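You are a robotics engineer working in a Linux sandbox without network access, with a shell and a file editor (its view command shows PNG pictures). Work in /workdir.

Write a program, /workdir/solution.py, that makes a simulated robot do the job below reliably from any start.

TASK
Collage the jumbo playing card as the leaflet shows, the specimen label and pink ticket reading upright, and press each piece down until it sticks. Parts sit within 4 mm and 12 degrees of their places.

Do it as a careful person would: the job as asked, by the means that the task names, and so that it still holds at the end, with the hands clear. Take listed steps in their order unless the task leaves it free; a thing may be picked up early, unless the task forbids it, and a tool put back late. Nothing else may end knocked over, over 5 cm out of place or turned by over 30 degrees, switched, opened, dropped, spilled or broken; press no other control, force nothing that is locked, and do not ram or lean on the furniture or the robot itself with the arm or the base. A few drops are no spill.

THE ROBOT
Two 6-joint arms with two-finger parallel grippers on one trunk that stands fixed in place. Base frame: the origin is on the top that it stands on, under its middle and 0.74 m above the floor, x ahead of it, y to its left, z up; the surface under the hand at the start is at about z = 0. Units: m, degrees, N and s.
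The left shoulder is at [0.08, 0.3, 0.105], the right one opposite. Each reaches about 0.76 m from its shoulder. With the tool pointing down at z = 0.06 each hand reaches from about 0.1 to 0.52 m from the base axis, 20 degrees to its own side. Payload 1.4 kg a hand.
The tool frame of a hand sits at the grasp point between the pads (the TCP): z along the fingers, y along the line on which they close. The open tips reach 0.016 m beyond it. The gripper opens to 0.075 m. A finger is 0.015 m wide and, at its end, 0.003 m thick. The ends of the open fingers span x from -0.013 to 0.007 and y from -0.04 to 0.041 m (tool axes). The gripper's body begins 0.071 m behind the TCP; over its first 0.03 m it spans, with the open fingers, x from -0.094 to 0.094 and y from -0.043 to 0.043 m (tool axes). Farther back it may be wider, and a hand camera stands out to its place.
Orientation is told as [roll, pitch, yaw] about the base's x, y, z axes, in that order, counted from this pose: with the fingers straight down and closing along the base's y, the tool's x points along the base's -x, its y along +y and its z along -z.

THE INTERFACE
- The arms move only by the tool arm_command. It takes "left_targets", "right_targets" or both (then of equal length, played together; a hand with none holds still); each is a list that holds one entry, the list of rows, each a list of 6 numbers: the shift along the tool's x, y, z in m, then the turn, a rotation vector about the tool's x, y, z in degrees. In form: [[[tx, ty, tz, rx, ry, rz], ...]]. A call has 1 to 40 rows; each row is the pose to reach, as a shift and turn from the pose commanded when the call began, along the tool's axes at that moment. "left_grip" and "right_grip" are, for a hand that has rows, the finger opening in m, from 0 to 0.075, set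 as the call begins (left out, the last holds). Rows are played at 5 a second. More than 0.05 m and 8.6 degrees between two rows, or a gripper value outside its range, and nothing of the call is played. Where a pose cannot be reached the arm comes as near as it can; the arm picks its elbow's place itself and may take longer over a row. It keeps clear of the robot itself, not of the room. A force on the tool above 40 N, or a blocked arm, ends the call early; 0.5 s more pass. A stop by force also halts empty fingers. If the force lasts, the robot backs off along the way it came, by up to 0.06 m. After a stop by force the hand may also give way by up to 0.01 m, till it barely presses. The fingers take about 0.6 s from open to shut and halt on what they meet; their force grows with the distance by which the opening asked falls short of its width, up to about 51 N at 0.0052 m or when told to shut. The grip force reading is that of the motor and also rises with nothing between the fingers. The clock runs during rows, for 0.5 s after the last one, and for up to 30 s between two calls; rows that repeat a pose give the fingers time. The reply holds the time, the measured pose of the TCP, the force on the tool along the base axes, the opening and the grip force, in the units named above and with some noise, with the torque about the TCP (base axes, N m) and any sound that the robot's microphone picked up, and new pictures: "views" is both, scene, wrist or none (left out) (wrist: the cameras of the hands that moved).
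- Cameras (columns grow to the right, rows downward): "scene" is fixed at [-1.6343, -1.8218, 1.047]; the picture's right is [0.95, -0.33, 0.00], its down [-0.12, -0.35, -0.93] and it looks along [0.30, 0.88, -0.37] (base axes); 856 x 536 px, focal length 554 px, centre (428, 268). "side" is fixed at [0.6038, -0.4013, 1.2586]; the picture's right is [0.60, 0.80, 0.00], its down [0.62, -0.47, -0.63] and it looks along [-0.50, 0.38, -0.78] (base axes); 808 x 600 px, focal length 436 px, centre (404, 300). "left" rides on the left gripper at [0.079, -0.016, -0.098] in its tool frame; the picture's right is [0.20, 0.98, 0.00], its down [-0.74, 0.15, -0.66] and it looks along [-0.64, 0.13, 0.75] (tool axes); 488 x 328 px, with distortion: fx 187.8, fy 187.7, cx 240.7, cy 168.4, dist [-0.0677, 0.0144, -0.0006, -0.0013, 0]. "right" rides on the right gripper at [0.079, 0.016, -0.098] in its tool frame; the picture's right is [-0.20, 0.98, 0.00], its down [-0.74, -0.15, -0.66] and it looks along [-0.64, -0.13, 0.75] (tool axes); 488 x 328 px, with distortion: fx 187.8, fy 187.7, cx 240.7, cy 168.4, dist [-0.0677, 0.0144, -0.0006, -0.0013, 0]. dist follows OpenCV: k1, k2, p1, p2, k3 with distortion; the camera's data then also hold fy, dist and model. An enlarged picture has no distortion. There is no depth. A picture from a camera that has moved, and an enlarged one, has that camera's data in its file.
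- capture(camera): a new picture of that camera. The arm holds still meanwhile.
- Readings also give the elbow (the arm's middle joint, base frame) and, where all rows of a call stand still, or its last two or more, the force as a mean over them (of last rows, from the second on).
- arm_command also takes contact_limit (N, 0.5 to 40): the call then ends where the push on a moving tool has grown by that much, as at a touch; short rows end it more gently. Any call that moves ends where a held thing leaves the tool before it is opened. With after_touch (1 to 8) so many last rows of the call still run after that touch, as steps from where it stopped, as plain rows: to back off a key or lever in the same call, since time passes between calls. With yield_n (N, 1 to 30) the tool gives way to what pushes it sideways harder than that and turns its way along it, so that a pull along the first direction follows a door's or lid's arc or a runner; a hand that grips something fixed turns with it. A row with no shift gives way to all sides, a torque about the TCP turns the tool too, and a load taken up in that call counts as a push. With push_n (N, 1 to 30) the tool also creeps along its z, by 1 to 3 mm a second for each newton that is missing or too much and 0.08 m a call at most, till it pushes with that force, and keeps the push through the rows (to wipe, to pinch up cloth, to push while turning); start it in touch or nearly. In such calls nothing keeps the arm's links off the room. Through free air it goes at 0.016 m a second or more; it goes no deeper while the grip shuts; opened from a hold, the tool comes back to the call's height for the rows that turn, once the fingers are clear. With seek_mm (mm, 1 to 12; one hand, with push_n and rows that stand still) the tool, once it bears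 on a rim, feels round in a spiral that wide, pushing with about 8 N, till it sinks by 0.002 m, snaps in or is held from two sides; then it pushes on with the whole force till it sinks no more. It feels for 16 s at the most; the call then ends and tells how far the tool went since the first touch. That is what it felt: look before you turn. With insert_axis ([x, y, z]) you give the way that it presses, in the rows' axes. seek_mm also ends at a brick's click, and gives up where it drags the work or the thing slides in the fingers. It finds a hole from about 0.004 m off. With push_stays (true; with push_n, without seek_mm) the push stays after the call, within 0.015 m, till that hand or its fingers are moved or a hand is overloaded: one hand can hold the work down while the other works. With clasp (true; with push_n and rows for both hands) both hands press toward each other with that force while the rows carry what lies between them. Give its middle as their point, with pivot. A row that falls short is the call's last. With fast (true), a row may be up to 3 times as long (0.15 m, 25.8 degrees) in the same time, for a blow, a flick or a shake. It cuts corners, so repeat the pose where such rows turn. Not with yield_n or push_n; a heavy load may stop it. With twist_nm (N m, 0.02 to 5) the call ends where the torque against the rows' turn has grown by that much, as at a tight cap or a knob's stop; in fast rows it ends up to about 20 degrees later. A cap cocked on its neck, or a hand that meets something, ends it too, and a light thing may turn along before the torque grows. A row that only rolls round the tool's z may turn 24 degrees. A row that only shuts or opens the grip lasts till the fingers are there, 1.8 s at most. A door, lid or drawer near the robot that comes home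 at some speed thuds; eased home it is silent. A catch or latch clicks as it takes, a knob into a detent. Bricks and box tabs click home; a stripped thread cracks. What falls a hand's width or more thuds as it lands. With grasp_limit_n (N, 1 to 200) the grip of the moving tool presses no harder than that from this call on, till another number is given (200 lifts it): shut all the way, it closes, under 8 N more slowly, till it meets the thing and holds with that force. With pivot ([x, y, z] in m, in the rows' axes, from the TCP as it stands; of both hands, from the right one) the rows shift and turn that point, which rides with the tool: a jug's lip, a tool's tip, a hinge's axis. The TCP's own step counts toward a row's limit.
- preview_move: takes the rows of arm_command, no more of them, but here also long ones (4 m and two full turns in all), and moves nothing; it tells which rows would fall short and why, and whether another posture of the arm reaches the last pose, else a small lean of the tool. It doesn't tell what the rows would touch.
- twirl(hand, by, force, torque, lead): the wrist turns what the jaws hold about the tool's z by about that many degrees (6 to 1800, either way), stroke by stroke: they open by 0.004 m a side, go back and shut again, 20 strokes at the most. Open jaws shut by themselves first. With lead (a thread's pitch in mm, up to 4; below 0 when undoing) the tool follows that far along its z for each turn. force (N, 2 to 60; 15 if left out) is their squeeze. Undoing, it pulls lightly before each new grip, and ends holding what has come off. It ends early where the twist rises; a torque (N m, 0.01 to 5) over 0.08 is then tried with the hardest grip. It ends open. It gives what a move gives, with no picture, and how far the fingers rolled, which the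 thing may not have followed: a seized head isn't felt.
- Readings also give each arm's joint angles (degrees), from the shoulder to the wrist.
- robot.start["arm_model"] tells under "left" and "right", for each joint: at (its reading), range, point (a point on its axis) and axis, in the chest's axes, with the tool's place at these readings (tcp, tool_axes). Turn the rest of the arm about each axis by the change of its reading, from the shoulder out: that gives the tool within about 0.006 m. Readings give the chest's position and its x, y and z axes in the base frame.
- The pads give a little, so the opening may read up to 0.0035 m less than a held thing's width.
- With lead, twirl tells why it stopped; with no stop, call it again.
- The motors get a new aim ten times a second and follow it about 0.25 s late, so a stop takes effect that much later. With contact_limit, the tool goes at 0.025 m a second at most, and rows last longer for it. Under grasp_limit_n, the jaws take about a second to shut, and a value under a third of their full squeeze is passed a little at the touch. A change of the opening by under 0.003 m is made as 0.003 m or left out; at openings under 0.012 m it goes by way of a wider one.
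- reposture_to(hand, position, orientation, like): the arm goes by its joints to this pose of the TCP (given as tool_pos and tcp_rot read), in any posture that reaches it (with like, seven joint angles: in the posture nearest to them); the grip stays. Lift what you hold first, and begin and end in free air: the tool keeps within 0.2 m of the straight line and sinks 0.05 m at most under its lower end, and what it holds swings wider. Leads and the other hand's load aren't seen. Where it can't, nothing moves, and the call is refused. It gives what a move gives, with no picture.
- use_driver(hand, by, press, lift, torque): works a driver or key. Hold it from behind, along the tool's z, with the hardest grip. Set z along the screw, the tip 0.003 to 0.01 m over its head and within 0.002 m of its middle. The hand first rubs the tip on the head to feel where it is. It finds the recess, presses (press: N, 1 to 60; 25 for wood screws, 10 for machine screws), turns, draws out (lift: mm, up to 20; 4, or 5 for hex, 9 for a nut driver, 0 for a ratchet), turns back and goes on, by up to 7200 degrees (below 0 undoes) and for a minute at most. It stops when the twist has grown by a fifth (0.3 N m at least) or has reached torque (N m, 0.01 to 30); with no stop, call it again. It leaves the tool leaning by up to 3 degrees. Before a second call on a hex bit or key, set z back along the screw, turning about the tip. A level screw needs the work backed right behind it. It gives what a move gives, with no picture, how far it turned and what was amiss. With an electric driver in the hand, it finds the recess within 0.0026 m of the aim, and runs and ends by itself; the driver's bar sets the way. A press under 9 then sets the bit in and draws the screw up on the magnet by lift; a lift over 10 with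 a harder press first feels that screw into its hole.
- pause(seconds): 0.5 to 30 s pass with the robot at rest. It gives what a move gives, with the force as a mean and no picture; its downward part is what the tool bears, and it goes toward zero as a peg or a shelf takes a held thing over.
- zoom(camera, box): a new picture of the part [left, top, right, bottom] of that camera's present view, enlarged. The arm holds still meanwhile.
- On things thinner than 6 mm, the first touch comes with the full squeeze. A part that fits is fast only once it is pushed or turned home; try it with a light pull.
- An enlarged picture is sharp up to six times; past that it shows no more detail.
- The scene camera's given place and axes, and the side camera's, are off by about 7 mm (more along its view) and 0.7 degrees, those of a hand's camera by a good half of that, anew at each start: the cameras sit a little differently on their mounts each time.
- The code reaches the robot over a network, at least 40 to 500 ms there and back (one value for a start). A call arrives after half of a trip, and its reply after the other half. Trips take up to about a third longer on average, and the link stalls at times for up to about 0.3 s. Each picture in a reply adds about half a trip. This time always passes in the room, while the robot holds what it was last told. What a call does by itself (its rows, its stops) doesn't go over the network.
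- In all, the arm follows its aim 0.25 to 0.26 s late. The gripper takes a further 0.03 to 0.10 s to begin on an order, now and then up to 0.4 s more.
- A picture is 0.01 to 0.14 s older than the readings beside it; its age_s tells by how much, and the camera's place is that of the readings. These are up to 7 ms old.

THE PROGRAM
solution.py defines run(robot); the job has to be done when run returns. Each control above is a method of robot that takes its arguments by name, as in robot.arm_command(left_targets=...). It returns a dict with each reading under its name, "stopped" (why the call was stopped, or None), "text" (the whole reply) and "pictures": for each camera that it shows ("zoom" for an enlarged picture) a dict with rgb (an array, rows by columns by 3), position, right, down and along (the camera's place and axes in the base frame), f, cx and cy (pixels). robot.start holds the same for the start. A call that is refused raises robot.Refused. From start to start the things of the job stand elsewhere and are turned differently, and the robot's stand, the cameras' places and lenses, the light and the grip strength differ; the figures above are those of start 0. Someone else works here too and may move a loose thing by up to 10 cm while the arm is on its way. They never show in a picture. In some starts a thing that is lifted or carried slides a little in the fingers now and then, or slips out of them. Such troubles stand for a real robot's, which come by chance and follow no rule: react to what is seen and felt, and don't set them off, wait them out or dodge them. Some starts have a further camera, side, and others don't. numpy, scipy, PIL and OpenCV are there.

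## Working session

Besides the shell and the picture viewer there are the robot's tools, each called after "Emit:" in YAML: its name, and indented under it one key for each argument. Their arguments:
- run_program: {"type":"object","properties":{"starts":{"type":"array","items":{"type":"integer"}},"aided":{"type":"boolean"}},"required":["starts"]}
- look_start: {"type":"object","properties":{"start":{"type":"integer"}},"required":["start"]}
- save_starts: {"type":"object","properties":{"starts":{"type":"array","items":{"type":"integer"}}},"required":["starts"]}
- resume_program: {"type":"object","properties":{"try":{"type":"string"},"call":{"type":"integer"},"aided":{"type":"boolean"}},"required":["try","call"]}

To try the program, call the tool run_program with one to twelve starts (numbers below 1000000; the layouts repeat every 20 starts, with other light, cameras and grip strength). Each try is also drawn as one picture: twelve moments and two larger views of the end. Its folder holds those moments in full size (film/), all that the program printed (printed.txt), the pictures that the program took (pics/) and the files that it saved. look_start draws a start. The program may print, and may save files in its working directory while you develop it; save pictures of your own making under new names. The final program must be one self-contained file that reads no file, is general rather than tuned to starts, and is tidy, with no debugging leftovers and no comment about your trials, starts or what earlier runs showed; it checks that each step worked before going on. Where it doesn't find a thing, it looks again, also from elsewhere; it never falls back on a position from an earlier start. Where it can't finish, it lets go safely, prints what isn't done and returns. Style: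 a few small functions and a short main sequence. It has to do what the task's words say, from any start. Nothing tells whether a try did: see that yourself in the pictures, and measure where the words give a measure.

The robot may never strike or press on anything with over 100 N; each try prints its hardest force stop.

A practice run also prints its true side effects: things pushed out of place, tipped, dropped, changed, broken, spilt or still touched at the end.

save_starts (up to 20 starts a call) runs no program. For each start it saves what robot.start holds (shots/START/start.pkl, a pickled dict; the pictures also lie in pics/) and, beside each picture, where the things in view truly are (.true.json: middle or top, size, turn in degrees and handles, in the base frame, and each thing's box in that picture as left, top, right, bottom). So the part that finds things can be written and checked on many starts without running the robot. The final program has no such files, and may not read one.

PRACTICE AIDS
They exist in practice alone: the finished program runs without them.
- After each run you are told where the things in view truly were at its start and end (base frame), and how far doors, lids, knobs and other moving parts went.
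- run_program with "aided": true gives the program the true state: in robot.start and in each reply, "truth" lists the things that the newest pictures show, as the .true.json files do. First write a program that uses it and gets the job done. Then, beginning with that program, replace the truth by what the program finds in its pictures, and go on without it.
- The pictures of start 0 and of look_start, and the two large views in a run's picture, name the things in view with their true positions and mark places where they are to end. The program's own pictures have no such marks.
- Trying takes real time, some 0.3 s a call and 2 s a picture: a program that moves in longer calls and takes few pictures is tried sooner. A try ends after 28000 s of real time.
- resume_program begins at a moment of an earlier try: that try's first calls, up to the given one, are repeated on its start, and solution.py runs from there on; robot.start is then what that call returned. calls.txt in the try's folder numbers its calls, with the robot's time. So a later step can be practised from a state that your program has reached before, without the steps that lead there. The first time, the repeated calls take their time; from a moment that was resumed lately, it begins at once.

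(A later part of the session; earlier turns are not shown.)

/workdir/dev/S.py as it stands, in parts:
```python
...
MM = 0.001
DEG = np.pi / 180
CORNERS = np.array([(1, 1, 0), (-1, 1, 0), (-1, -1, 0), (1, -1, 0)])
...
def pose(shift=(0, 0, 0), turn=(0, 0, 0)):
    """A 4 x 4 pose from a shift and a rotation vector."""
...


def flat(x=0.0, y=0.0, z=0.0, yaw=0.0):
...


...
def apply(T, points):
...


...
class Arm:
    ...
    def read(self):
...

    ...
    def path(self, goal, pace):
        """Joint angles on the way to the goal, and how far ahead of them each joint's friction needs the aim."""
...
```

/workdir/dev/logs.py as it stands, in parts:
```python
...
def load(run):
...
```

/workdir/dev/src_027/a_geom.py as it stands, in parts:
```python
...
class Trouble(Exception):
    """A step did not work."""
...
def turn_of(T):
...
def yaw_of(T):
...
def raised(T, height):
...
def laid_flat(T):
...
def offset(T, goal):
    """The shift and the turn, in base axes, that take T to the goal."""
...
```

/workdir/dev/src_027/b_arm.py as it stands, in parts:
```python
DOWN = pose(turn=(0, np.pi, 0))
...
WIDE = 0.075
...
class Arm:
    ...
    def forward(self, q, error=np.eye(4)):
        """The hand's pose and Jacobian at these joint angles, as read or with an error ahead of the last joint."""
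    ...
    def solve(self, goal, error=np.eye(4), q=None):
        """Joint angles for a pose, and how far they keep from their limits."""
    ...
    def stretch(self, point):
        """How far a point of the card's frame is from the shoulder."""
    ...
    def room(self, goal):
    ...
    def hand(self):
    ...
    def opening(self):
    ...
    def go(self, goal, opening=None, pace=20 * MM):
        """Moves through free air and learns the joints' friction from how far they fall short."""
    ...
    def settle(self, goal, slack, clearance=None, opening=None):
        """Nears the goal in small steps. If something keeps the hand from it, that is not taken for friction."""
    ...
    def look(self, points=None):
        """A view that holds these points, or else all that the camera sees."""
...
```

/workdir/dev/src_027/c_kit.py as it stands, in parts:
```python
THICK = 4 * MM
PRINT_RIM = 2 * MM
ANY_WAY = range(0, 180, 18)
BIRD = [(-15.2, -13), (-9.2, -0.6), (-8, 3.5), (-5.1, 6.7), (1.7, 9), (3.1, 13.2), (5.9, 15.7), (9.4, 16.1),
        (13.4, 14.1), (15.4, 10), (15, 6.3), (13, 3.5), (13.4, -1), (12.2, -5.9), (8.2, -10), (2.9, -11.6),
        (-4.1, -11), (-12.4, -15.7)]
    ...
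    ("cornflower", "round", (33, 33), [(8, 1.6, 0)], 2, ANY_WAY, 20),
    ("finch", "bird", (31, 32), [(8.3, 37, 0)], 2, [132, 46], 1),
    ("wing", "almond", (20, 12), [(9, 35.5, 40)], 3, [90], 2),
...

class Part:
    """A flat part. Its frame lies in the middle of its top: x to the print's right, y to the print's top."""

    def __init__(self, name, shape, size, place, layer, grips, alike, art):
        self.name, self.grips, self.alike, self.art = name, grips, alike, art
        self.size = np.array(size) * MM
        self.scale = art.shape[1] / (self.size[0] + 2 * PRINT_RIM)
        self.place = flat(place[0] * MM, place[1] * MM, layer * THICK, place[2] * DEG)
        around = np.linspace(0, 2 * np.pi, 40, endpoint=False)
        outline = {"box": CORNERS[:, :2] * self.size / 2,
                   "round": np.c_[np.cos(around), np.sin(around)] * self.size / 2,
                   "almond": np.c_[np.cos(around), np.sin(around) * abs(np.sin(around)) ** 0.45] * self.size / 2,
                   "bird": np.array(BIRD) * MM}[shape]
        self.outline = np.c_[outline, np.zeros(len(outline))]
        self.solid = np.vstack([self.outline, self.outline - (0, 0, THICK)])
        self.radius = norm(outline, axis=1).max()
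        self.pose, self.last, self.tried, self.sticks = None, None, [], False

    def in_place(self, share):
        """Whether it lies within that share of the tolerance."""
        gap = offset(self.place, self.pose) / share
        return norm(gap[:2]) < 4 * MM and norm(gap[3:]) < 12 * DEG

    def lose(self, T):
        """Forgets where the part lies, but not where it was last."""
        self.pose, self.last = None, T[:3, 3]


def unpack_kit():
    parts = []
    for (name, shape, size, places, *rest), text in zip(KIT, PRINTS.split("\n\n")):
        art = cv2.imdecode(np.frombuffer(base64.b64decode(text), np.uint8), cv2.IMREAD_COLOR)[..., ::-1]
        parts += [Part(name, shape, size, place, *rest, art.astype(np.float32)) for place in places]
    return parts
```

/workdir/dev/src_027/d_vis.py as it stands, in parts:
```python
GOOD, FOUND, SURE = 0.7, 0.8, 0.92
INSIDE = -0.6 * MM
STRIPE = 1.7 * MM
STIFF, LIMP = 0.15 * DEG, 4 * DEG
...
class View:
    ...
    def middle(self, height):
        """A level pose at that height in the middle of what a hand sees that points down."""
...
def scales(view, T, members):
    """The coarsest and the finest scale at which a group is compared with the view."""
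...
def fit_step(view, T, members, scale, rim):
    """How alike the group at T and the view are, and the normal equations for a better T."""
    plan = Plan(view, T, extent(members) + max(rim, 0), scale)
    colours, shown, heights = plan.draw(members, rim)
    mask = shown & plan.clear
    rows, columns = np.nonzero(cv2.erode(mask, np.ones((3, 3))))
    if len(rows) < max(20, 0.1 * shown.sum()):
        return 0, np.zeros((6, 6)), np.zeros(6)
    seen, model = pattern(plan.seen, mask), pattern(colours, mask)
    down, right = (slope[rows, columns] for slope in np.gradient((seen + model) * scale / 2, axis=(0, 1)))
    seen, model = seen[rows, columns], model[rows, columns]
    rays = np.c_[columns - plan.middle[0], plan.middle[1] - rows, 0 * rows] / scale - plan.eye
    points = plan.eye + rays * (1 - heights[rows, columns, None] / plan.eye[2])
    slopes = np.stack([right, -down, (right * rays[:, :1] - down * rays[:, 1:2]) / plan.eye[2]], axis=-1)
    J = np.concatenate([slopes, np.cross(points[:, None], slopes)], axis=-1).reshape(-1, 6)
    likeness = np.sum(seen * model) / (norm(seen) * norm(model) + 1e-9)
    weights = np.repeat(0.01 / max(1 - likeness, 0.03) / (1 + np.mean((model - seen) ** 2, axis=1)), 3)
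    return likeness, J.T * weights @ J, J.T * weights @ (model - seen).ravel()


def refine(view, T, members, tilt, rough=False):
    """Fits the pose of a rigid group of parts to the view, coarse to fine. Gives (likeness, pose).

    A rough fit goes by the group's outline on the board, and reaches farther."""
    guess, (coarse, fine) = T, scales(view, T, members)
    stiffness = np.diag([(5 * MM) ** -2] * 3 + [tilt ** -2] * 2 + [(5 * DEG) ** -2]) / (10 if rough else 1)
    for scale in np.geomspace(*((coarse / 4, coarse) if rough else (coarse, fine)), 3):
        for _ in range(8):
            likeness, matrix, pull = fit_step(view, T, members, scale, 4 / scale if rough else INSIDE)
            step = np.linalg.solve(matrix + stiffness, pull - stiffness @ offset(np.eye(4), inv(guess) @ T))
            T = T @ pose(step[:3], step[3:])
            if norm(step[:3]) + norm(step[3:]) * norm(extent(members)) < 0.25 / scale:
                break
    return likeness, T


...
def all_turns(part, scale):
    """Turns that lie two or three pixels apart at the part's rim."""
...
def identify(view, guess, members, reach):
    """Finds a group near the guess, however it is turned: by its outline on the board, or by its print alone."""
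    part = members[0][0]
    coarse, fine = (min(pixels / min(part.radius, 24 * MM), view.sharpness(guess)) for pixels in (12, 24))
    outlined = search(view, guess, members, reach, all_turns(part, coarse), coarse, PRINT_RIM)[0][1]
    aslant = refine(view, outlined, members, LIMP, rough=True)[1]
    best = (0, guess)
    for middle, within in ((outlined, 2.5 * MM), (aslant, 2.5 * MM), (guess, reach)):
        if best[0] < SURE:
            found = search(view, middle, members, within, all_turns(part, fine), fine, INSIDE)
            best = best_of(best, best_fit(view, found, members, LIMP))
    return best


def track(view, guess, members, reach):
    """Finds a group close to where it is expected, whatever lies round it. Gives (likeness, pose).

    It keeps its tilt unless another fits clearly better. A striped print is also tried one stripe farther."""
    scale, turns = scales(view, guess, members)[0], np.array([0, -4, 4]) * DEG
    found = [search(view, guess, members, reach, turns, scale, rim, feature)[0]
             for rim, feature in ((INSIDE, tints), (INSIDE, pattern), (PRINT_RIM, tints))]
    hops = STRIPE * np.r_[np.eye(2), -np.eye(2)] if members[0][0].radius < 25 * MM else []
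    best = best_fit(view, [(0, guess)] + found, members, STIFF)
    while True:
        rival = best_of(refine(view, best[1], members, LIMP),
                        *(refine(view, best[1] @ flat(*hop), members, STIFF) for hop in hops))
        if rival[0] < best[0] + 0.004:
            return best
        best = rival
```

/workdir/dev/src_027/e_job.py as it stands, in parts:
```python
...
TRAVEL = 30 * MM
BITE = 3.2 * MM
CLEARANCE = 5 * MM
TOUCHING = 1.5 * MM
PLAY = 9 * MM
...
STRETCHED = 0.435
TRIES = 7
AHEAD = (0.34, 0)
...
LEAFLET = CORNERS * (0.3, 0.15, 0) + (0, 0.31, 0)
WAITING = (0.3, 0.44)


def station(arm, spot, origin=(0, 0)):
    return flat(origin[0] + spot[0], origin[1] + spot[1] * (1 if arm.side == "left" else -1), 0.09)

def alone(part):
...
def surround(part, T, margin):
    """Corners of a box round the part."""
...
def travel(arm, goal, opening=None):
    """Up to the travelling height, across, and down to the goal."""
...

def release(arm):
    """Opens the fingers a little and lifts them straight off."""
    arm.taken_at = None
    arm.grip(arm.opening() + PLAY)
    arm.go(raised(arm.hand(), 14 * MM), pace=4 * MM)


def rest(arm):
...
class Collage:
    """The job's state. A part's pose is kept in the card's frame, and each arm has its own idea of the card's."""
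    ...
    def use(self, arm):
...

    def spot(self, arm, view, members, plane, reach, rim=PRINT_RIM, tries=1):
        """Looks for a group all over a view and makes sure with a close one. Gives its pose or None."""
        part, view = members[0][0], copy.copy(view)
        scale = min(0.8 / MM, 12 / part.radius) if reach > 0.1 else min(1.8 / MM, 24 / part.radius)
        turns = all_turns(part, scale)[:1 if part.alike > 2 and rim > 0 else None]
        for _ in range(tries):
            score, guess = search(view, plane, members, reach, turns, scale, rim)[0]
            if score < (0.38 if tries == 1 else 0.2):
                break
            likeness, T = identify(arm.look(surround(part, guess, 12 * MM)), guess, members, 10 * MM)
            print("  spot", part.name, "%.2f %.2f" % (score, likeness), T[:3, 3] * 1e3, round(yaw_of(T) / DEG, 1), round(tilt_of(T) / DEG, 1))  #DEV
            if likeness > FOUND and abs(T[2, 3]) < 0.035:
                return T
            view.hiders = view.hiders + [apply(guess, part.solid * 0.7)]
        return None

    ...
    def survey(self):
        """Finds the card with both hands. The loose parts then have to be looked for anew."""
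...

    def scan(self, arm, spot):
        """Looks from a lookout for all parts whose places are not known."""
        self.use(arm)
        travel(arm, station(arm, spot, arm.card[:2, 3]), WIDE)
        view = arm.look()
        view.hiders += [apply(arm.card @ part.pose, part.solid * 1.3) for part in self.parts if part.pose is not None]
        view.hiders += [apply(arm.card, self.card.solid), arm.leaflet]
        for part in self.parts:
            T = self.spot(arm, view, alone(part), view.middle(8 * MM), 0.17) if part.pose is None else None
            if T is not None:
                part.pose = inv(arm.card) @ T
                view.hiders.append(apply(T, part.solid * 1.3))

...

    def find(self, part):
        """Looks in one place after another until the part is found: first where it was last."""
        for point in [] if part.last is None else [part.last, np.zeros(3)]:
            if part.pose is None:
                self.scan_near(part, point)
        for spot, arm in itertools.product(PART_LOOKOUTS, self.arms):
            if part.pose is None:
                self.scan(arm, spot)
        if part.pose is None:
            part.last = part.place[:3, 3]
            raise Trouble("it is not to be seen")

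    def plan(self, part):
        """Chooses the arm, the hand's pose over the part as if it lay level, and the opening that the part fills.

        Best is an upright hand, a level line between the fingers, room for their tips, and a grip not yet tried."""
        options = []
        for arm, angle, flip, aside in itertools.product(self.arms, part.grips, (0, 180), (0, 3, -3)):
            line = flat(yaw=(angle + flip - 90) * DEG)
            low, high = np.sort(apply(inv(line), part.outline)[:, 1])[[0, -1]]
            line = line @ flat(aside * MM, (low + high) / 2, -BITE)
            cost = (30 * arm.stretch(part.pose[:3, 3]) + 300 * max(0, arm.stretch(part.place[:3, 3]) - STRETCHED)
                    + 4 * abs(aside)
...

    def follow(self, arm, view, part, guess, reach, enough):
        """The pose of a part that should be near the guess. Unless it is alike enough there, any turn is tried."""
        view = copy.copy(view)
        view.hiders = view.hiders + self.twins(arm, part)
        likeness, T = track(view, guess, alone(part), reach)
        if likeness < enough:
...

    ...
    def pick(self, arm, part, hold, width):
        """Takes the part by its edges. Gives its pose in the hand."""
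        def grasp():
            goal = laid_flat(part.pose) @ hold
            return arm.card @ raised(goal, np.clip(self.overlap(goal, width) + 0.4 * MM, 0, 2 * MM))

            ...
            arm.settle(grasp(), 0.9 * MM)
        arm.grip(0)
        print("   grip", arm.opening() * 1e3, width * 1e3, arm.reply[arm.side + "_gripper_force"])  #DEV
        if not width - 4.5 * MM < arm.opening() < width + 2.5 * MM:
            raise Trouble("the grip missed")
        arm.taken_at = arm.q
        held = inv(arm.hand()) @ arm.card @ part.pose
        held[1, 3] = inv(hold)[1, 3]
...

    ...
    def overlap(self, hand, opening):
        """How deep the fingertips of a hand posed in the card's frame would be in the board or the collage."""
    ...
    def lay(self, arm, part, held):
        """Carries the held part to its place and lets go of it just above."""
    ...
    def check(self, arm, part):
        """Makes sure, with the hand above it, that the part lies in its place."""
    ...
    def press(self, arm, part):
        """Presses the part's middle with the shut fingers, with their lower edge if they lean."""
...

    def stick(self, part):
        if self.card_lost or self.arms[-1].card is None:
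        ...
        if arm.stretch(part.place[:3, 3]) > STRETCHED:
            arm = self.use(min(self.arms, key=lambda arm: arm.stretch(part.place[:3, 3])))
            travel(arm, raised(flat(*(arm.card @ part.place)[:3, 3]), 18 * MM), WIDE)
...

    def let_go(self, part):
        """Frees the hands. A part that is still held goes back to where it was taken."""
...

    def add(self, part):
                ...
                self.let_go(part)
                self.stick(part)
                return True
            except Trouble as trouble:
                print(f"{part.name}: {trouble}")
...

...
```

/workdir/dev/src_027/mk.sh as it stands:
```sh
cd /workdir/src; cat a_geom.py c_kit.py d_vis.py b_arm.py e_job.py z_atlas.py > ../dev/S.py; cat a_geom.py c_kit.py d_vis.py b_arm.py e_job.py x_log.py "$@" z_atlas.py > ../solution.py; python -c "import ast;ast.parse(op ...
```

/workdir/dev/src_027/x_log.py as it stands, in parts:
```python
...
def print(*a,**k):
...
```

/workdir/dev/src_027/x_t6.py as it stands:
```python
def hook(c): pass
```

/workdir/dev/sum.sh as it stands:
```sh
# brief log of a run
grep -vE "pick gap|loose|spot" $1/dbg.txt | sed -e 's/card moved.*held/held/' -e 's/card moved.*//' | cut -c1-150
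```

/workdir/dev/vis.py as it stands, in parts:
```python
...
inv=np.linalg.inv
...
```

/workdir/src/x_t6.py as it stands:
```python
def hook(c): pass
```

View /tmp/a.png

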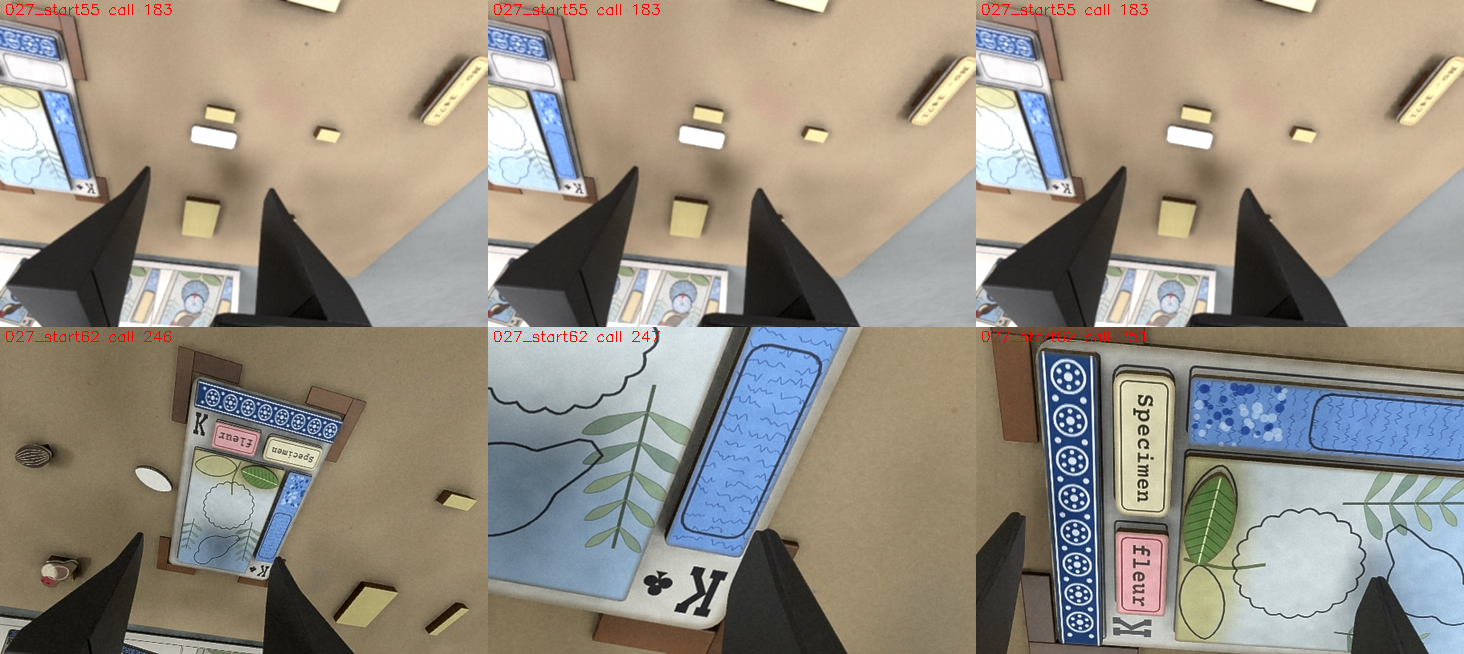

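```bash
cd /workdir; ls runs/034_start62/film runs/033_start62/film | head -20; python - <<'E'
import cv2,glob,numpy as np,pickle
im=cv2.imread('shots/0/pics/000_side.png') if glob.glob('shots/0/pics/000_side.png') else cv2.imread('start0/pics/000_side.png')
print(im.shape)
S=pickle.load(open('shots/0/start.pkl','rb'))
for k in ('at','range'): print(k,S['arm_model']['left'][k])
def px(p,X):
    d=np.array(X)-p['position']; z=d@p['along']; return p['cx']+p['f']*(d@p['right'])/z, p['cy']+p['f']*(d@p['down'])/z
out=[]
for c in ('side','scene'):
  p=S['pictures'][c]
  for y in (0.294,-0.294):
    u,v=px(p,(0.398,y,0.2)); h=70 if c=='side' else 40
    out.append(cv2.resize(p['rgb'][int(v-h):int(v+h),int(u-h):int(u+h),::-1],(400,400),interpolation=cv2.INTER_CUBIC))
cv2.imwrite('/tmp/a.png',np.hstack(out))
E
```

```text
runs/033_start62/film:
00_0s.png
01_37s.png
02_61s.png
03_83s.png
04_103s.png
05_132s.png
06_162s.png
07_206s.png
08_246s.png
09_310s.png
10_365s.png
11_433s.png

runs/034_start62/film:
00_424s.png
01_424s.png
02_424s.png
03_446s.png
04_446s.png
(600, 808, 3)
at [0.53, 25.25, 0.0, 74.4, 80.99, 89.28, 0.82]
range [[-148.0, 173.0], [-88.0, 118.0], [0.0, 0.0], [2.0, 175.0], [-88.0, 88.0], [2.0, 178.0], [-118.0, 118.0]]
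```

View /tmp/a.png

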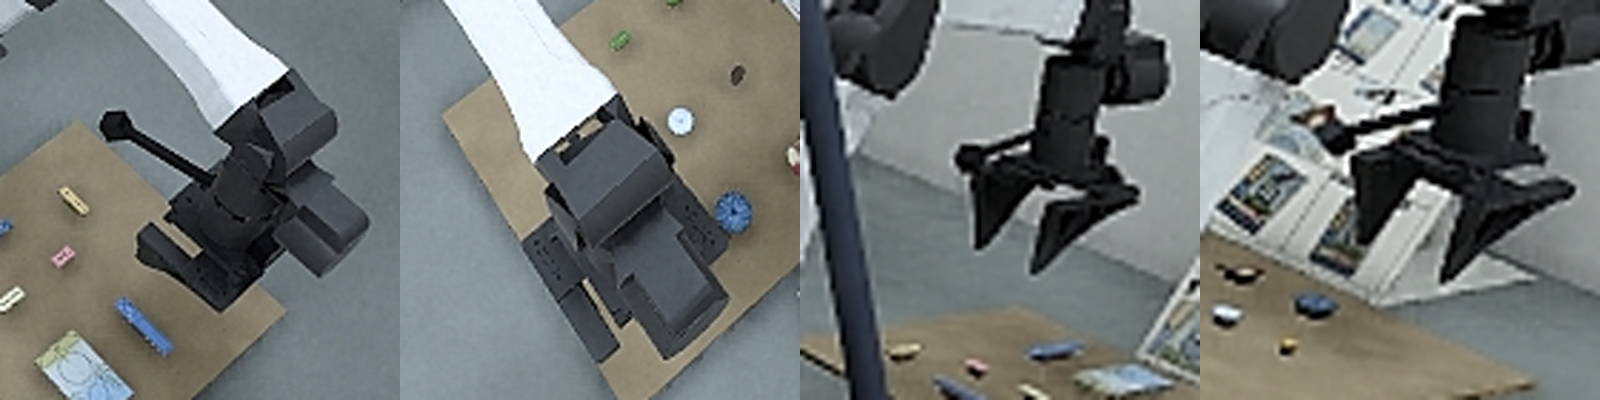

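```bash
cd /workdir/dev; for r in 027_start83 026_start43; do echo $r; grep -A14 "^leaf right" ../runs/$r/dbg.txt | head -32 | sed -e 's/card moved.*held/held/' -e 's/card moved.*//' | cut -c1-170; done; cat replay2.py | head -40
```

```text
027_start83
leaf right [  0.   0. 180.] call 229
   like 0.97   loose [ 264.  -110.     3.4] -87.0 tilt 4.6 moved [-1.4 11.2 -5.7]
   like 0.98   loose [ 263.5 -113.3    9.8] -87.6 tilt 0.1 moved [-0.5 -3.3  6.4]
   pick gap [ 0.3 -2.2 -2.6]
   like 0.98   loose [ 264.  -114.     9.8] -87.8 tilt 0.1 moved [ 0.4 -0.7  0. ]
   pick gap [1.3 0.1 0.8]
   like 0.98   loose [ 263.6 -113.4    9.9] -87.6 tilt 0.1 moved [-0.4  0.6  0. ]
   pick gap [ 0.1  1.1 -0.1]
   grip 10.9 12.0 12.2
   like 0.97   both 0.96 held [ 6.9 -0.3 -1.1] [   6.     3.8 -178.5] lift 5.0 gap [-0.8  0.6 -9.1]
   like 0.96   both 0.96 held [ 5.2 -0.5 -2.4] [   6.1    3.8 -178.9] lift 5.0 gap [ 0.4  2.1 -2.1]
   like 0.96   both 0.96 held [ 5.6 -0.6 -2.9] [   6.4    3.6 -178.9] lift 5.0 gap [0.2 1.  0.4]
   like 0.97   both 0.96 
   CHECK leaf [ 5.1 -1.5  1.5] [ 0.  -0.5 -1.4]
leaf: it lies askew
026_start43
leaf right [  0.   0. 180.] call 244
   like 0.98   loose [ 263.9 -110.1    7.8] -87.6 tilt 3.1 moved [-2.9 10.7 -2. ]
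   like 0.97   loose [ 262.9 -111.3   12. ] -87.8 tilt 0.1 moved [-0.9 -1.2  4.2]
   pick gap [ 1.6 -1.5 -2.8]
   like 0.97   loose [ 263.  -111.4   11.8] -87.9 tilt 0.1 moved [ 0.  -0.1 -0.2]
   pick gap [ 1.  -1.1 -0.2]
   like 0.97   loose [ 262.7 -111.6   12. ] -87.9 tilt 0.0 moved [-0.3 -0.2  0.2]
   pick gap [ 0.9 -1.2 -0.1]
   like 0.97   loose [ 263.  -111.8   11.7] -87.9 tilt 0.0 moved [ 0.3 -0.2 -0.3]
   pick gap [ 0.8 -1.  -0.4]
   grip 11.1 12.0 16.8
   like 0.89   both 0.96 held [-1.2 -0.1 -0.5] [   3.1   -1.8 -179.7] lift 3.5 gap [ 2.5  8.3 -9.7]
   like 0.96   both 0.96 held [ 0.9 -0.1  0.1] [   3.3   -1.9 -179.7] lift 3.5 gap [-0.3 -3.  -3.3]
   like 0.95   both 0.93 held [ 0.7 -0.   0.4] [   3.4   -2.1 -179.8] lift 3.5 gap [1.9 0.2 5.2]
   like 0.97   both 0.94 
"""replays a run's log through S.py and dumps the inputs of every identify call"""
from ds import *
import copy
run=sys.argv[1]; L=vis.load(run); files=[f for f in sorted(glob.glob(run+'/pics/*_zoom.png'))]
class Fake:
    def __init__(s): s.start=L[0][4]; s.n=1; s.k=0; [p.update(rgb=np.zeros((328,488,3))) for p in s.start['pictures'].values()]
    def __getattr__(s,name):
        def call(**kw):
            n,t,nm,k,r=L[s.n]; s.n+=1; assert nm==name,(n,nm,name)
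            if nm=='zoom': r['pictures']['zoom']['rgb']=cv2.imread(files[s.k])[...,::-1]; s.k+=1
            return r
        return call
rb=Fake(); c=Collage(rb); D=[]; allp=[c.card]+c.parts; old=S.identify
def tr(view,guess,members,reach):
    r=old(view,guess,members,reach); v=copy.copy(view); v.rgb=v.rgb.astype(np.uint8); v.hiders=list(v.hiders)
    D.append((rb.n,v,guess,[(allp.index(p),a) for p,a in members],reach,r)); return r
def stop(s): raise SystemExit
S.Collage.let_go=stop
S.identify=tr; S.print=lambda *a,**k:0
try:
    for arm in c.arms: c.find_card(arm)
    for part in c.parts:
        c.add(part)
except BaseException as e: print('end',repr(e),rb.n)
pickle.dump(D,open(sys.argv[2],'wb')); print(len(D))
```

```bash
cd /workdir/dev; python - <<'E'
from logs import *
L=load('../runs/027_start83')
print([(n,nm[:4],round(r.get('right_width',0)*1e3,1)) for n,t,nm,k,r in L[229:275] ])
E
python zi.py 027_start83:243,250,254,257,260,264
```

```text
[(229, 'arm_', 74.9), (230, 'arm_', 74.9), (231, 'arm_', 74.9), (232, 'zoom', 0.0), (233, 'arm_', 21.1), (234, 'zoom', 0.0), (235, 'arm_', 21.1), (236, 'arm_', 21.1), (237, 'zoom', 0.0), (238, 'arm_', 21.1), (239, 'arm_', 21.1), (240, 'arm_', 21.1), (241, 'arm_', 21.1), (242, 'arm_', 21.1), (243, 'zoom', 0.0), (244, 'arm_', 10.9), (245, 'arm_', 10.9), (246, 'arm_', 10.9), (247, 'arm_', 10.9), (248, 'zoom', 0.0), (249, 'arm_', 10.9), (250, 'arm_', 10.9), (251, 'zoom', 0.0), (252, 'arm_', 10.9), (253, 'arm_', 10.9), (254, 'arm_', 10.9), (255, 'arm_', 10.9), (256, 'arm_', 10.9), (257, 'arm_', 10.9), (258, 'arm_', 10.9), (259, 'arm_', 10.9), (260, 'zoom', 0.0), (261, 'arm_', 19.8), (262, 'arm_', 19.8), (263, 'arm_', 74.9), (264, 'arm_', 74.9), (265, 'arm_', 74.9), (266, 'zoom', 0.0), (267, 'arm_', 74.9), (268, 'zoom', 0.0),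 (269, 'arm_', 74.9), (270, 'zoom', 0.0), (271, 'arm_', 74.9), (272, 'arm_', 74.9), (273, 'zoom', 0.0), (274, 'arm_', 74.9)]
```

```bash
cd /workdir/dev; python zi.py 027_start83:243,248,251,260,266,270
```

```text
(no output)
```

View /tmp/a.png

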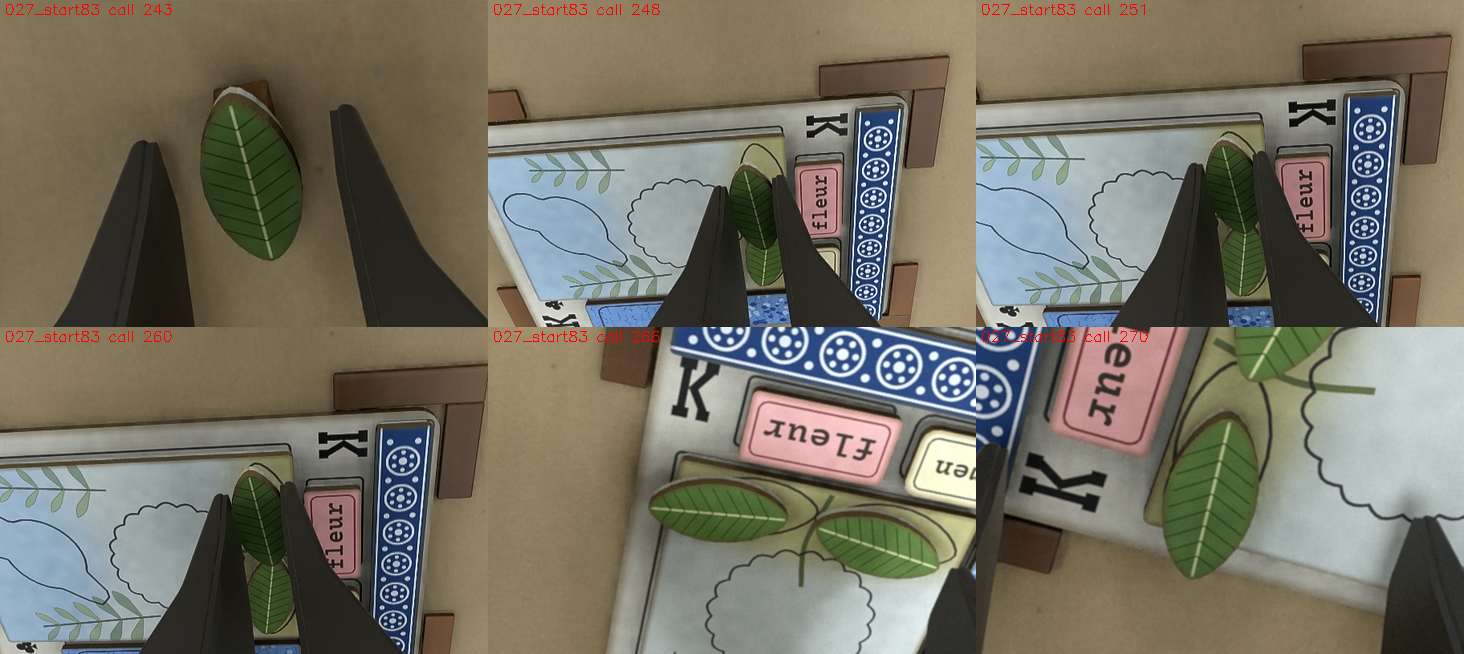

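```bash
cd /workdir/src; python - <<'E'
import re
def sub(f,a,b,n=1):
    s=open(f).read(); assert s.count(a)>=1,(f,a); 
    if n==1: assert s.count(a)==1,(f,a,s.count(a))
    open(f,'w').write(s.replace(a,b))
# kit
s=open('c_kit.py').read()
i=s.index('class Part:')
s=s[:i]+'''class Part:
    """A flat part. Its frame lies in the middle of its top: x to the print's right, y to the print's top."""

    def __init__(self, name, shape, size, place, layer, grips, alike, art):
        self.name, self.grips, self.alike, self.art, self.rim = name, grips, alike, art, INSIDE
        self.size = np.array(size) * MM
        self.scale = art.shape[1] / (self.size[0] + 2 * PRINT_RIM)
        self.place = flat(place[0] * MM, place[1] * MM, layer * THICK, place[2] * DEG)
        around = np.linspace(0, 2 * np.pi, 40, endpoint=False)
        outline = {"box": CORNERS[:, :2] * self.size / 2,
                   "round": np.c_[np.cos(around), np.sin(around)] * self.size / 2,
                   "almond": np.c_[np.cos(around), np.sin(around) * abs(np.sin(around)) ** 0.45] * self.size / 2,
                   "bird": np.array(BIRD) * MM}[shape]
        self.outline = np.c_[outline, np.zeros(len(outline))]
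        self.solid = np.vstack([self.outline, self.outline - (0, 0, THICK)])
        self.radius = norm(outline, axis=1).max()
        self.pose, self.last, self.tried, self.sticks = None, None, [], False

    def back(self):
        """Its white back as a part of its own, which is known by its outline alone."""
        back = copy.copy(self)
        back.outline, back.solid = self.outline * (-1, 1, 1), self.solid * (-1, 1, 1)
        back.grips, back.rim, back.art = [-angle for angle in self.grips], PRINT_RIM, self.art * 0 + self.art[0, 0]
        pixels = back.outline[:, :2] * (1, -1) * self.scale + (np.array(self.art.shape[1::-1]) - 1) / 2
        cv2.fillPoly(back.art, [np.round(pixels * 16).astype(np.int32)], (250, 250, 250), shift=4)
        return back

    def hold(self, yaw, aside=0.0):
        """The pose in the part's frame of a hand that takes it, and the opening that the part fills."""
        low, high = np.sort(apply(flat(yaw=-yaw), self.outline)[:, 1])[[0, -1]]
        return flat(yaw=yaw) @ flat(aside, (low + high) / 2, -BITE), high - low

'''+s[s.index('    def in_place'):]
s=s.replace('PRINT_RIM = 2 * MM\n','BITE = 5 * MM\nPRINT_RIM, INSIDE = 2 * MM, -0.6 * MM\nOVER = pose((0, 0, -THICK), (0, np.pi, 0))\n').replace('[132, 46]','[46]')
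open('c_kit.py','w').write(s)
sub('d_vis.py','INSIDE = -0.6 * MM\n','')
sub('d_vis.py','max(20, 0.1 * shown.sum())','max(20, min(0.3 * shown.sum(), (30 * MM * scale) ** 2))')
sub('d_vis.py','4 / scale if rough else INSIDE','4 / scale if rough else members[0][0].rim')
sub('d_vis.py','all_turns(part, fine), fine, INSIDE)','all_turns(part, fine), fine, part.rim)')
sub('d_vis.py','''    scale, turns = scales(view, guess, members)[0], np.array([0, -4, 4]) * DEG
''','''    part, scale, turns = members[0][0], scales(view, guess, members)[0], np.array([0, -4, 4]) * DEG
''')
sub('d_vis.py','((INSIDE, tints), (INSIDE, pattern), (PRINT_RIM, tints))','((part.rim, tints), (part.rim, pattern), (PRINT_RIM, tints))')
sub('d_vis.py','if members[0][0].radius < 25 * MM','if part.radius < 25 * MM')
sub('e_job.py','BITE = 3.2 * MM\n','')
E
python - <<'E'
import sys; sys.path.insert(0,'/workdir/dev')
import S,numpy as np
for p in S.unpack_kit(): print(p.name,p.art.shape,p.art[0,0],p.art[-1,-1],p.art[0,-1],round(p.scale/1e3,1))
E
cat ../dev/p2.py | head -40; cat ../dev/ds.py | head -30
```

```text
playing card (384, 267, 3) [136. 111.  92.] [138. 115.  89.] [128. 115.  92.] 3.0
sky panel (264, 180, 3) [134. 118.  92.] [132. 114.  88.] [134. 113.  86.] 3.0
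lace border (48, 252, 3) [133. 117.  91.] [131. 115.  88.] [134. 113.  88.] 3.0
script strip (219, 57, 3) [128. 112. 108.] [135. 114.  91.] [131. 115.  88.] 3.0
pink ticket (51, 90, 3) [136. 113.  86.] [131. 115.  88.] [132. 114.  88.] 3.0
specimen label (51, 114, 3) [130. 114.  85.] [132. 114.  88.] [132. 113.  90.] 3.0
leaf (64, 116, 3) [132. 114.  86.] [132. 114.  88.] [132. 114.  88.] 4.0
leaf (64, 116, 3) [132. 114.  86.] [132. 114.  88.] [132. 114.  88.] 4.0
cornflower (111, 111, 3) [132. 114.  88.] [134. 115.  89.] [132. 113.  90.] 3.0
finch (108, 105, 3) [131. 115.  88.] [132. 114.  88.] [132. 114.  88.] 3.0
wing (64, 96, 3) [132. 114.  86.] [132. 114.  88.] [132. 113.  90.] 4.0
number label (48, 126, 3) [128. 113.  91.] [132. 113.  92.] [132. 115.  84.] 3.0
white flower (108, 108, 3) [132. 114.  88.] [132. 114.  88.] [132. 114.  88.] 4.0
yellow centre (68, 68, 3) [132. 114.  88.] [132. 114.  88.] [132. 114.  88.] 4.0
from ds import *
import collections
L=vis.load('../runs/022_start23'); rng=np.random.default_rng(0)
class F: start=L[0][4]
for B in [(.365,.02),(.315,.12),(.365,.07),(.365,-.03),(.315,-.08)]:
  out=collections.defaultdict(list)
  for k in range(5):
    c=Collage(F)
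    for a in c.arms:
        a.card=flat(*(B+rng.normal(size=2)*0.008),0,-90*DEG); w=a.home[:3,3]+(0,0,0.12)
        a.error=turned(flat(z=-0.012+rng.normal()*.005),np.r_[rng.normal(size=2)*3*DEG,0],w)
    for n,p in zip(NAMES[1:],c.parts):
        p.tried=[]; p.pose=inv(flat(*B,0,-90*DEG))@raised(vis.true_pose(n,B),-.012)
        try:
            arm,hold,w=c.plan(p); qs=[arm.solve(arm.card@at@hold,arm.error) for at in(p.place,p.pose)]
            if tilt_of(hold)>0.01 or min(q[1] for q in qs)<7*DEG: out[n].append('%s%d l%d r%d'%(arm.side[0],yaw_of(hold)/DEG,tilt_of(hold)/DEG+.5,min(q[1] for q in qs)/DEG))
        except Trouble: out[n].append('NONE')
  print(B,dict(out))
import vis,time,pickle,sys,glob,os
import S
from S import *
np.set_printoptions(precision=2,suppress=True,linewidth=200)
NAMES=['card','sky','lace','strip','pink','spec','leaf1','leaf2','corn','finch','wing','num','white','yellow']
P=dict(zip(NAMES,unpack_kit()))
RUNS={'013_start0':(.365,.02),'013_start11':(.315,.02),'013_start5':(.365,-.03),'013_start10':(.315,.07)}
def data(run):
    """tag, side, picture, read hand, given mount, opening"""
    L=vis.load('../runs/'+run); st=L[0][4]
    gm={s:inv(vis.read(st,s)@HAND)@camera_pose(st['pictures'][s]) for s in('left','right')}
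    for n,t,c,p,r in vis.pics('../runs/'+run):
        if n: yield t,c,p,camera_pose(p)@inv(gm[c]),gm[c],r[c+'_width']
def mkview(p,hand,mount,w): return View(p,hand,mount,[apply(hand,s) for s in finger_solids(w)])
```

```bash
cd /workdir/src; python - <<'E'
def sub(a,b,f='e_job.py'):
    s=open(f).read(); assert s.count(a)==1,(f,a,s.count(a)); open(f,'w').write(s.replace(a,b))
def between(a,b,new,f='e_job.py'):
    s=open(f).read(); i=s.index(a); j=s.index(b,i); open(f,'w').write(s[:i]+new+s[j:])
sub('TRIES = 7','TRIES = 9')
sub('WAITING = (0.3, 0.44)\n','''WAITING = (0.3, 0.44)
# Where the hands meet, in the base frame, and where a part is set down for another grip, in the card's.
MEETING = (0.27, 0, 0.17)
SPARE = (0, -0.108, 8 * MM)
''')
sub('''        part, view = members[0][0], copy.copy(view)
        scale''','''        part, hiders, view = members[0][0], view.hiders, copy.copy(view)
        scale''')
sub('''            likeness, T = identify(arm.look(surround(part, guess, 12 * MM)), guess, members, 10 * MM)
''','''            close = arm.look(surround(part, guess, 12 * MM))
            close.hiders = hiders
            likeness, T = identify(close, guess, members, 10 * MM)
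''')
sub('''print("  spot", part.name,''','''print("  spot", part.name, "back" * (part.rim > 0),''')
between('    def scan(self','    def find(self','''    def seek(self, arm, view, part, plane, reach, tries):
        """Looks for a part in a view. One that has been moved may also lie on the collage, or face down."""
        ways = [(part, PRINT_RIM), (part, INSIDE), (part.back(), PRINT_RIM)]
        for side, rim in ways[:1 if part.last is None else None]:
            T = self.spot(arm, view, alone(side), plane, reach, rim, tries)
            if T is not None:
                part.pose = inv(arm.card) @ (T if side is part else T @ OVER)
                view.hiders.append(apply(T, side.solid * 1.3))
                return

    def scan(self, arm, spot):
        """Looks from a lookout for all parts whose places are not known."""
        self.use(arm)
        travel(arm, station(arm, spot, arm.card[:2, 3]), WIDE)
        view = arm.look()
        view.hiders += [apply(arm.card @ part.pose, part.solid * 1.3) for part in self.parts if part.pose is not None]
        view.hiders += [apply(arm.card, self.card.solid), arm.leaflet]
        for part in self.parts:
            if part.pose is None:
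                self.seek(arm, view, part, view.middle(8 * MM), 0.17, 1)

    def scan_near(self, part, point):
        """Looks closely round a point of the card's frame, on the board and on the collage alike."""
        arm = self.use(self.nearest(point))
        plane = flat(*apply(arm.card, point)[:2], 6 * MM)
        travel(arm, flat(0.03, 0, 0.04) @ plane, WIDE)
        view = arm.look(apply(plane, CORNERS * (0.06 + part.radius)))
        likeness, card = track(view, arm.card, self.stuck, 20 * MM)
        view.hiders += self.twins(card if likeness > GOOD else arm.card, part)
        self.seek(arm, view, part, plane, 0.06, 3)

    def twins(self, card, part):
        return [apply(card @ at, other.solid) for other, at in self.stuck if other.name == part.name]

''')
sub('''    def spot(self''','''    def nearest(self, point):
        return min(self.arms, key=lambda arm: arm.stretch(point))

    def spot(self''')
sub('arm = self.use(min(self.arms, key=lambda arm: arm.stretch(part.place[:3, 3])))','arm = self.use(self.nearest(part.place[:3, 3]))')
between('    def plan(self','    def follow(','''    def plan(self, part, places):
        """Chooses the first of these places that a hand can bring the part to. Gives the arm, the hand's pose over
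        the part as if it lay level, the opening that the part fills, and that place.

        Best is an upright hand, a level line between the fingers, room for their tips, and a grip not yet tried."""
        options = []
        for arm, angle, flip, aside in itertools.product(self.arms, part.grips, (0, 180), (0, 3, -3)):
            line, width = part.hold((angle + flip - 90) * DEG, aside * MM)
            cost = (30 * arm.stretch(part.pose[:3, 3]) + 300 * max(0, arm.stretch(part.place[:3, 3]) - STRETCHED)
                    + 4 * abs(aside)
                    + 2 * abs(yaw_of(arm.card @ places[0] @ line)) + abs((part.pose @ line)[2, 1]) / DEG
                    + 5 * max(0, self.overlap(laid_flat(part.pose) @ line, width)) / MM
                    + 8 * part.tried.count((arm, angle, flip)))
            options += [(cost + abs(lean), (arm, angle, flip), line @ pose(turn=(0, lean * DEG, 0)), width)
                        for lean in range(-18, 19, 6)]
        options.sort(key=lambda option: option[0])
        for place, needed, (_, grip, hold, width) in itertools.product(places, (7 * DEG, 2.5 * DEG), options):
            arm, taken = grip[0], laid_flat(part.pose) @ hold
            ends = [arm.card @ taken, arm.card @ place @ inv(part.pose) @ taken]
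            if all(arm.room(raised(end, up)) > needed for end in ends for up in (12 * MM, 0)):
                part.tried.append(grip)
                return arm, hold, width, place
        raise Trouble("out of reach")

''')
sub('''        view = copy.copy(view)
        view.hiders = view.hiders + self.twins(arm, part)
''','''        view = copy.copy(view)
        view.hiders = view.hiders + (self.twins(arm.card, part) if arm.taken_at is None else [])
''')
sub('np.clip(self.overlap(goal, width) + 0.4 * MM, 0, 2 * MM))','np.clip(self.overlap(goal, width) + 0.4 * MM, 0, BITE - 1.5 * MM))')
sub('''        arm.grip(0)
        print("   grip", arm.opening() * 1e3, width * 1e3, arm.reply[arm.side + "_gripper_force"])  #DEV
        if not width - 4.5 * MM < arm.opening() < width + 2.5 * MM:
            raise Trouble("the grip missed")
        arm.taken_at = arm.q
''','''        clasp(arm, width)
        arm.taken_at = arm.q
''')
sub('''def release(arm):
    """Opens the fingers a little and lifts them straight off."""
    arm.taken_at = None
    arm.grip(arm.opening() + PLAY)
    arm.go(raised(arm.hand(), 14 * MM), pace=4 * MM)
''','''def clasp(arm, width):
    """Shuts the fingers on something of that width."""
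    arm.grip(0)
    print("   grip", arm.opening() * 1e3, width * 1e3, arm.reply[arm.side + "_gripper_force"])  #DEV
    if not width - 4.5 * MM < arm.opening() < width + 2.5 * MM:
        raise Trouble("the grip missed")


def release(arm, distance=14 * MM):
    """Opens the fingers a little and draws them straight back."""
    arm.taken_at = None
    arm.grip(arm.opening() + PLAY)
    arm.go(arm.hand() @ flat(z=distance), pace=4 * MM)


def set_down(arm, part, T, held):
    """Lets go of the held part when it is at T in the card's frame."""
    goal = arm.card @ T @ inv(held)
    travel(arm, raised(goal, 8 * MM))
    arm.settle(goal, 2 * MM, 3 * MM)
    part.lose(T)
    release(arm)


def meeting(giver, taker, facing):
    """The giver's level pose at the meeting that leaves both wrists most room, with the taker facing it so."""
    level = pose(MEETING, (-np.pi / 2 if giver.side == "left" else np.pi / 2, 0, 0))
    return max((level @ flat(yaw=roll * DEG) for roll in range(0, 360, 15)),
               key=lambda T: min(giver.room(T), taker.room(T @ facing)))
''')
between('    def stick(self','    def let_go(','''    def turn_over(self, part):
        """One hand picks up a part that lies face down. The other takes it from the far side and sets it down."""
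        back = part.back()
        back.pose = part.pose @ OVER
        part.lose(back.pose)
        giver, hold, width, _ = self.plan(back, [back.pose])
        print(part.name, "back", giver.side, turn_of(hold) / DEG, "call", giver.robot.n)  #DEV
        travel(self.use(giver), raised(giver.card @ laid_flat(back.pose) @ hold, 22 * MM), WIDE)
        taker, held = self.hand_over(giver, part, self.pick(giver, back, hold, width) @ OVER)
        set_down(taker, part, flat(*SPARE, yaw_of(inv(taker.card) @ held)), held)

    def hand_over(self, giver, part, held):
        """The other hand takes the part crosswise, or a long one beside the giver. Gives it and the part's pose in it."""
        taker, long = self.arms[giver is self.arms[0]], part.size.max() > 60 * MM
        facing = held @ flat(yaw=yaw_of(inv(held) @ DOWN) + (0 if long else np.pi / 2))
        giver.go(raised(giver.hand(), 40 * MM), pace=8 * MM)
        giver.settle(meeting(giver, taker, facing), 3 * MM)
        T, facing = giver.hand() @ held, giver.hand() @ facing
        for gap, reach in ((55 * MM, 30 * MM), (20 * MM, 15 * MM), (8 * MM, 6 * MM), (1.5 * MM, 6 * MM)):
            yaw, square = yaw_of(inv(T) @ facing), part.grips[0] * DEG
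            yaw = yaw if part.alike > 2 else square + round((yaw - square) / (np.pi / 2)) * np.pi / 2
            hold, width = part.hold(yaw, 17 * MM * long)
            taker.settle(T @ hold @ flat(z=gap), min(0.9 * MM + gap / 10, 4 * MM), opening=width + PLAY)
            old = T  #DEV
            T = self.follow(taker, taker.look(surround(part, T, reach)), part, T, reach, SURE)
            print("   met", offset(old, T) * [1e3, 1e3, 1e3, 57, 57, 57], "in hand", (inv(taker.hand()) @ T)[:3, 3] * 1e3, "call", taker.robot.n)  #DEV
        clasp(taker, width)
        release(giver, 40 * MM)
        rest(giver)
        return taker, inv(taker.hand()) @ T

    def stick(self, part):
        """Lays a part and presses it down. Tells whether it got so far, or had first to be set down for another grip."""
        if self.card_lost or self.arms[-1].card is None:
            self.survey()
        self.find(part)
        if part.pose[2, 2] < 0:
            self.turn_over(part)
            return False
        turn = yaw_of(inv(part.pose) @ part.place)
        spares = [flat(*SPARE, yaw_of(part.pose) + share * turn) for share in (0.75, 0.5, 0.25)]
        arm, hold, width, place = self.plan(part, [part.place, *spares])
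        print(part.name, arm.side, turn_of(hold) / DEG, "call", arm.robot.n, "to spare" * (place is not part.place))  #DEV
        travel(self.use(arm), raised(arm.card @ laid_flat(part.pose) @ hold, 22 * MM), WIDE)
        if place is not part.place:
            set_down(arm, part, place, self.pick(arm, part, hold, width))
            return False
        if not part.in_place(2 if part.sticks else 0.7):
            self.lay(arm, part, self.pick(arm, part, hold, width))
        if arm.stretch(part.place[:3, 3]) > STRETCHED:
            arm = self.use(self.nearest(part.place[:3, 3]))
            travel(arm, raised(flat(*(arm.card @ part.place)[:3, 3]), 18 * MM), WIDE)
        self.check(arm, part)
        self.press(arm, part)
        self.check(arm, part)
        self.stuck.append((part, part.pose))
        return True

''')
sub('''                self.stick(part)
                return True
''','''                if self.stick(part):
                    return True
''')
E
sh mk.sh x_t6.py; cd ../dev; sed -i 's/arm,hold,w=c.plan(p)/arm,hold,w,_=c.plan(p,[p.place])/' p2.py; python p2.py; cat > mt.py <<'E'
from ds import *
L=vis.load('../runs/022_start23')
class F: start=L[0][4]
c=Collage(F)
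for g,t in (c.arms,c.arms[::-1]):
  for long in (0,1):
    held=flat(z=3.6*MM,yaw=0.3)@OVER
    facing=held@flat(yaw=yaw_of(inv(held)@DOWN)+(0 if long else np.pi/2))
    M=meeting(g,t,facing); qg,rg=g.solve(M,g.error); qt,rt=t.solve(M@facing,t.error)
    print(g.side,long,'giver x',M[:3,0],'taker x',(M@facing)[:3,0],qg/DEG,qt/DEG,rg/DEG,rt/DEG)
    for a,q in ((g,qg),(t,qt)):
      for goal in (flat(0.21,0,0.03),flat(0.4,0.2*(1 if a.side=='left' else -1),0.03,1),station(a,WAITING)):
        q1=a.solve(goal,a.error)[0]; pts=np.array([(0,0,0),(.094,.043,.087),(.094,-.043,.087),(-.094,.03,.1),(-.094,-.03,.1)])
        print('   low %.0f'%(min(apply(a.forward(x,a.error)[0],pts)[:,2].min() for x in np.linspace(q,q1,30))*1e3),'dq %.0f'%(abs(q-q1).max()/DEG),end='')
    print()
E
python mt.py
```

```text
(0.365, 0.02) {'leaf1': ['r180 l6 r17'], 'finch': ['r136 l12 r22', 'r136 l6 r23', 'r136 l6 r18', 'r136 l6 r22', 'r136 l6 r19'], 'wing': ['l0 l18 r21']}
(0.315, 0.12) {'finch': ['r136 l18 r19'], 'yellow': ['r36 l6 r13', 'l144 l6 r8'], 'corn': ['l-72 l12 r7', 'l144 l6 r11', 'l90 l18 r18']}
(0.365, 0.07) {'leaf1': ['l0 l6 r17', 'l0 l6 r15', 'r180 l6 r13', 'l0 l6 r14', 'r180 l6 r23'], 'finch': ['r136 l12 r21', 'r136 l12 r14', 'r136 l12 r15', 'r136 l18 r26', 'r136 l12 r24'], 'wing': ['l0 l6 r20', 'l0 l6 r19', 'l0 l6 r15', 'l0 l6 r18', 'l0 l6 r17']}
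(0.365, -0.03) {'sky': ['l90 l6 r16', 'l90 l6 r18', 'l90 l6 r14', 'l90 l6 r17'], 'finch': ['r136 l6 r16']}
(0.315, -0.08) {'sky': ['r90 l12 r22', 'r90 l6 r15', 'r90 l18 r15', 'r90 l12 r17', 'r90 l12 r13'], 'pink': ['l90 l6 r14', 'l90 l6 r14'], 'num': ['l0 l6 r15', 'l0 l6 r15']}
left 0 giver x [-0. -0.  1.] taker x [ 1.  0. -0.] [ 27.2  -13.55 153.5  -49.94  27.21  -0.  ] [ 23.     5.31 150.19 -65.5   23.01  90.  ] 21.50483610135499 21.011171405774387
   low 29 dq 113   low 30 dq 114   low 60 dq 124   low 21 dq 129   low 6 dq 132   low 48 dq 140
left 1 giver x [-0.97 -0.    0.26] taker x [ 0.97 -0.   -0.26] [ 32.65 -16.12 164.67 -58.55  32.66 -75.01] [ 23.12   7.91 151.33 -69.24  23.13 105.  ] 10.325155349169965 12.997956911709768
   low 22 dq 132   low 25 dq 142   low 48 dq 133   low 18 dq 132   low 2 dq 142   low 44 dq 143
right 0 giver x [1. 0. 0.] taker x [-0.  0.  1.] [ 23.08   5.34 150.15 -65.5   23.09  90.  ] [ 27.11 -13.6  153.53 -49.93  27.12  -0.  ] 21.087968779292936 21.470417758831527
   low 21 dq 129   low 6 dq 132   low 48 dq 140   low 29 dq 113   low 30 dq 114   low 60 dq 124
right 1 giver x [-0.97  0.    0.26] taker x [ 0.97  0.   -0.26] [ 32.64 -16.11 164.66 -58.55  32.65 -75.  ] [ 23.14   7.88 151.37 -69.25  23.15 104.99] 10.343139127719512 13.006764933787657
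   low 22 dq 132   low 17 dq 125   low 48 dq 133   low 18 dq 132   low 20 dq 133   low 44 dq 143
```

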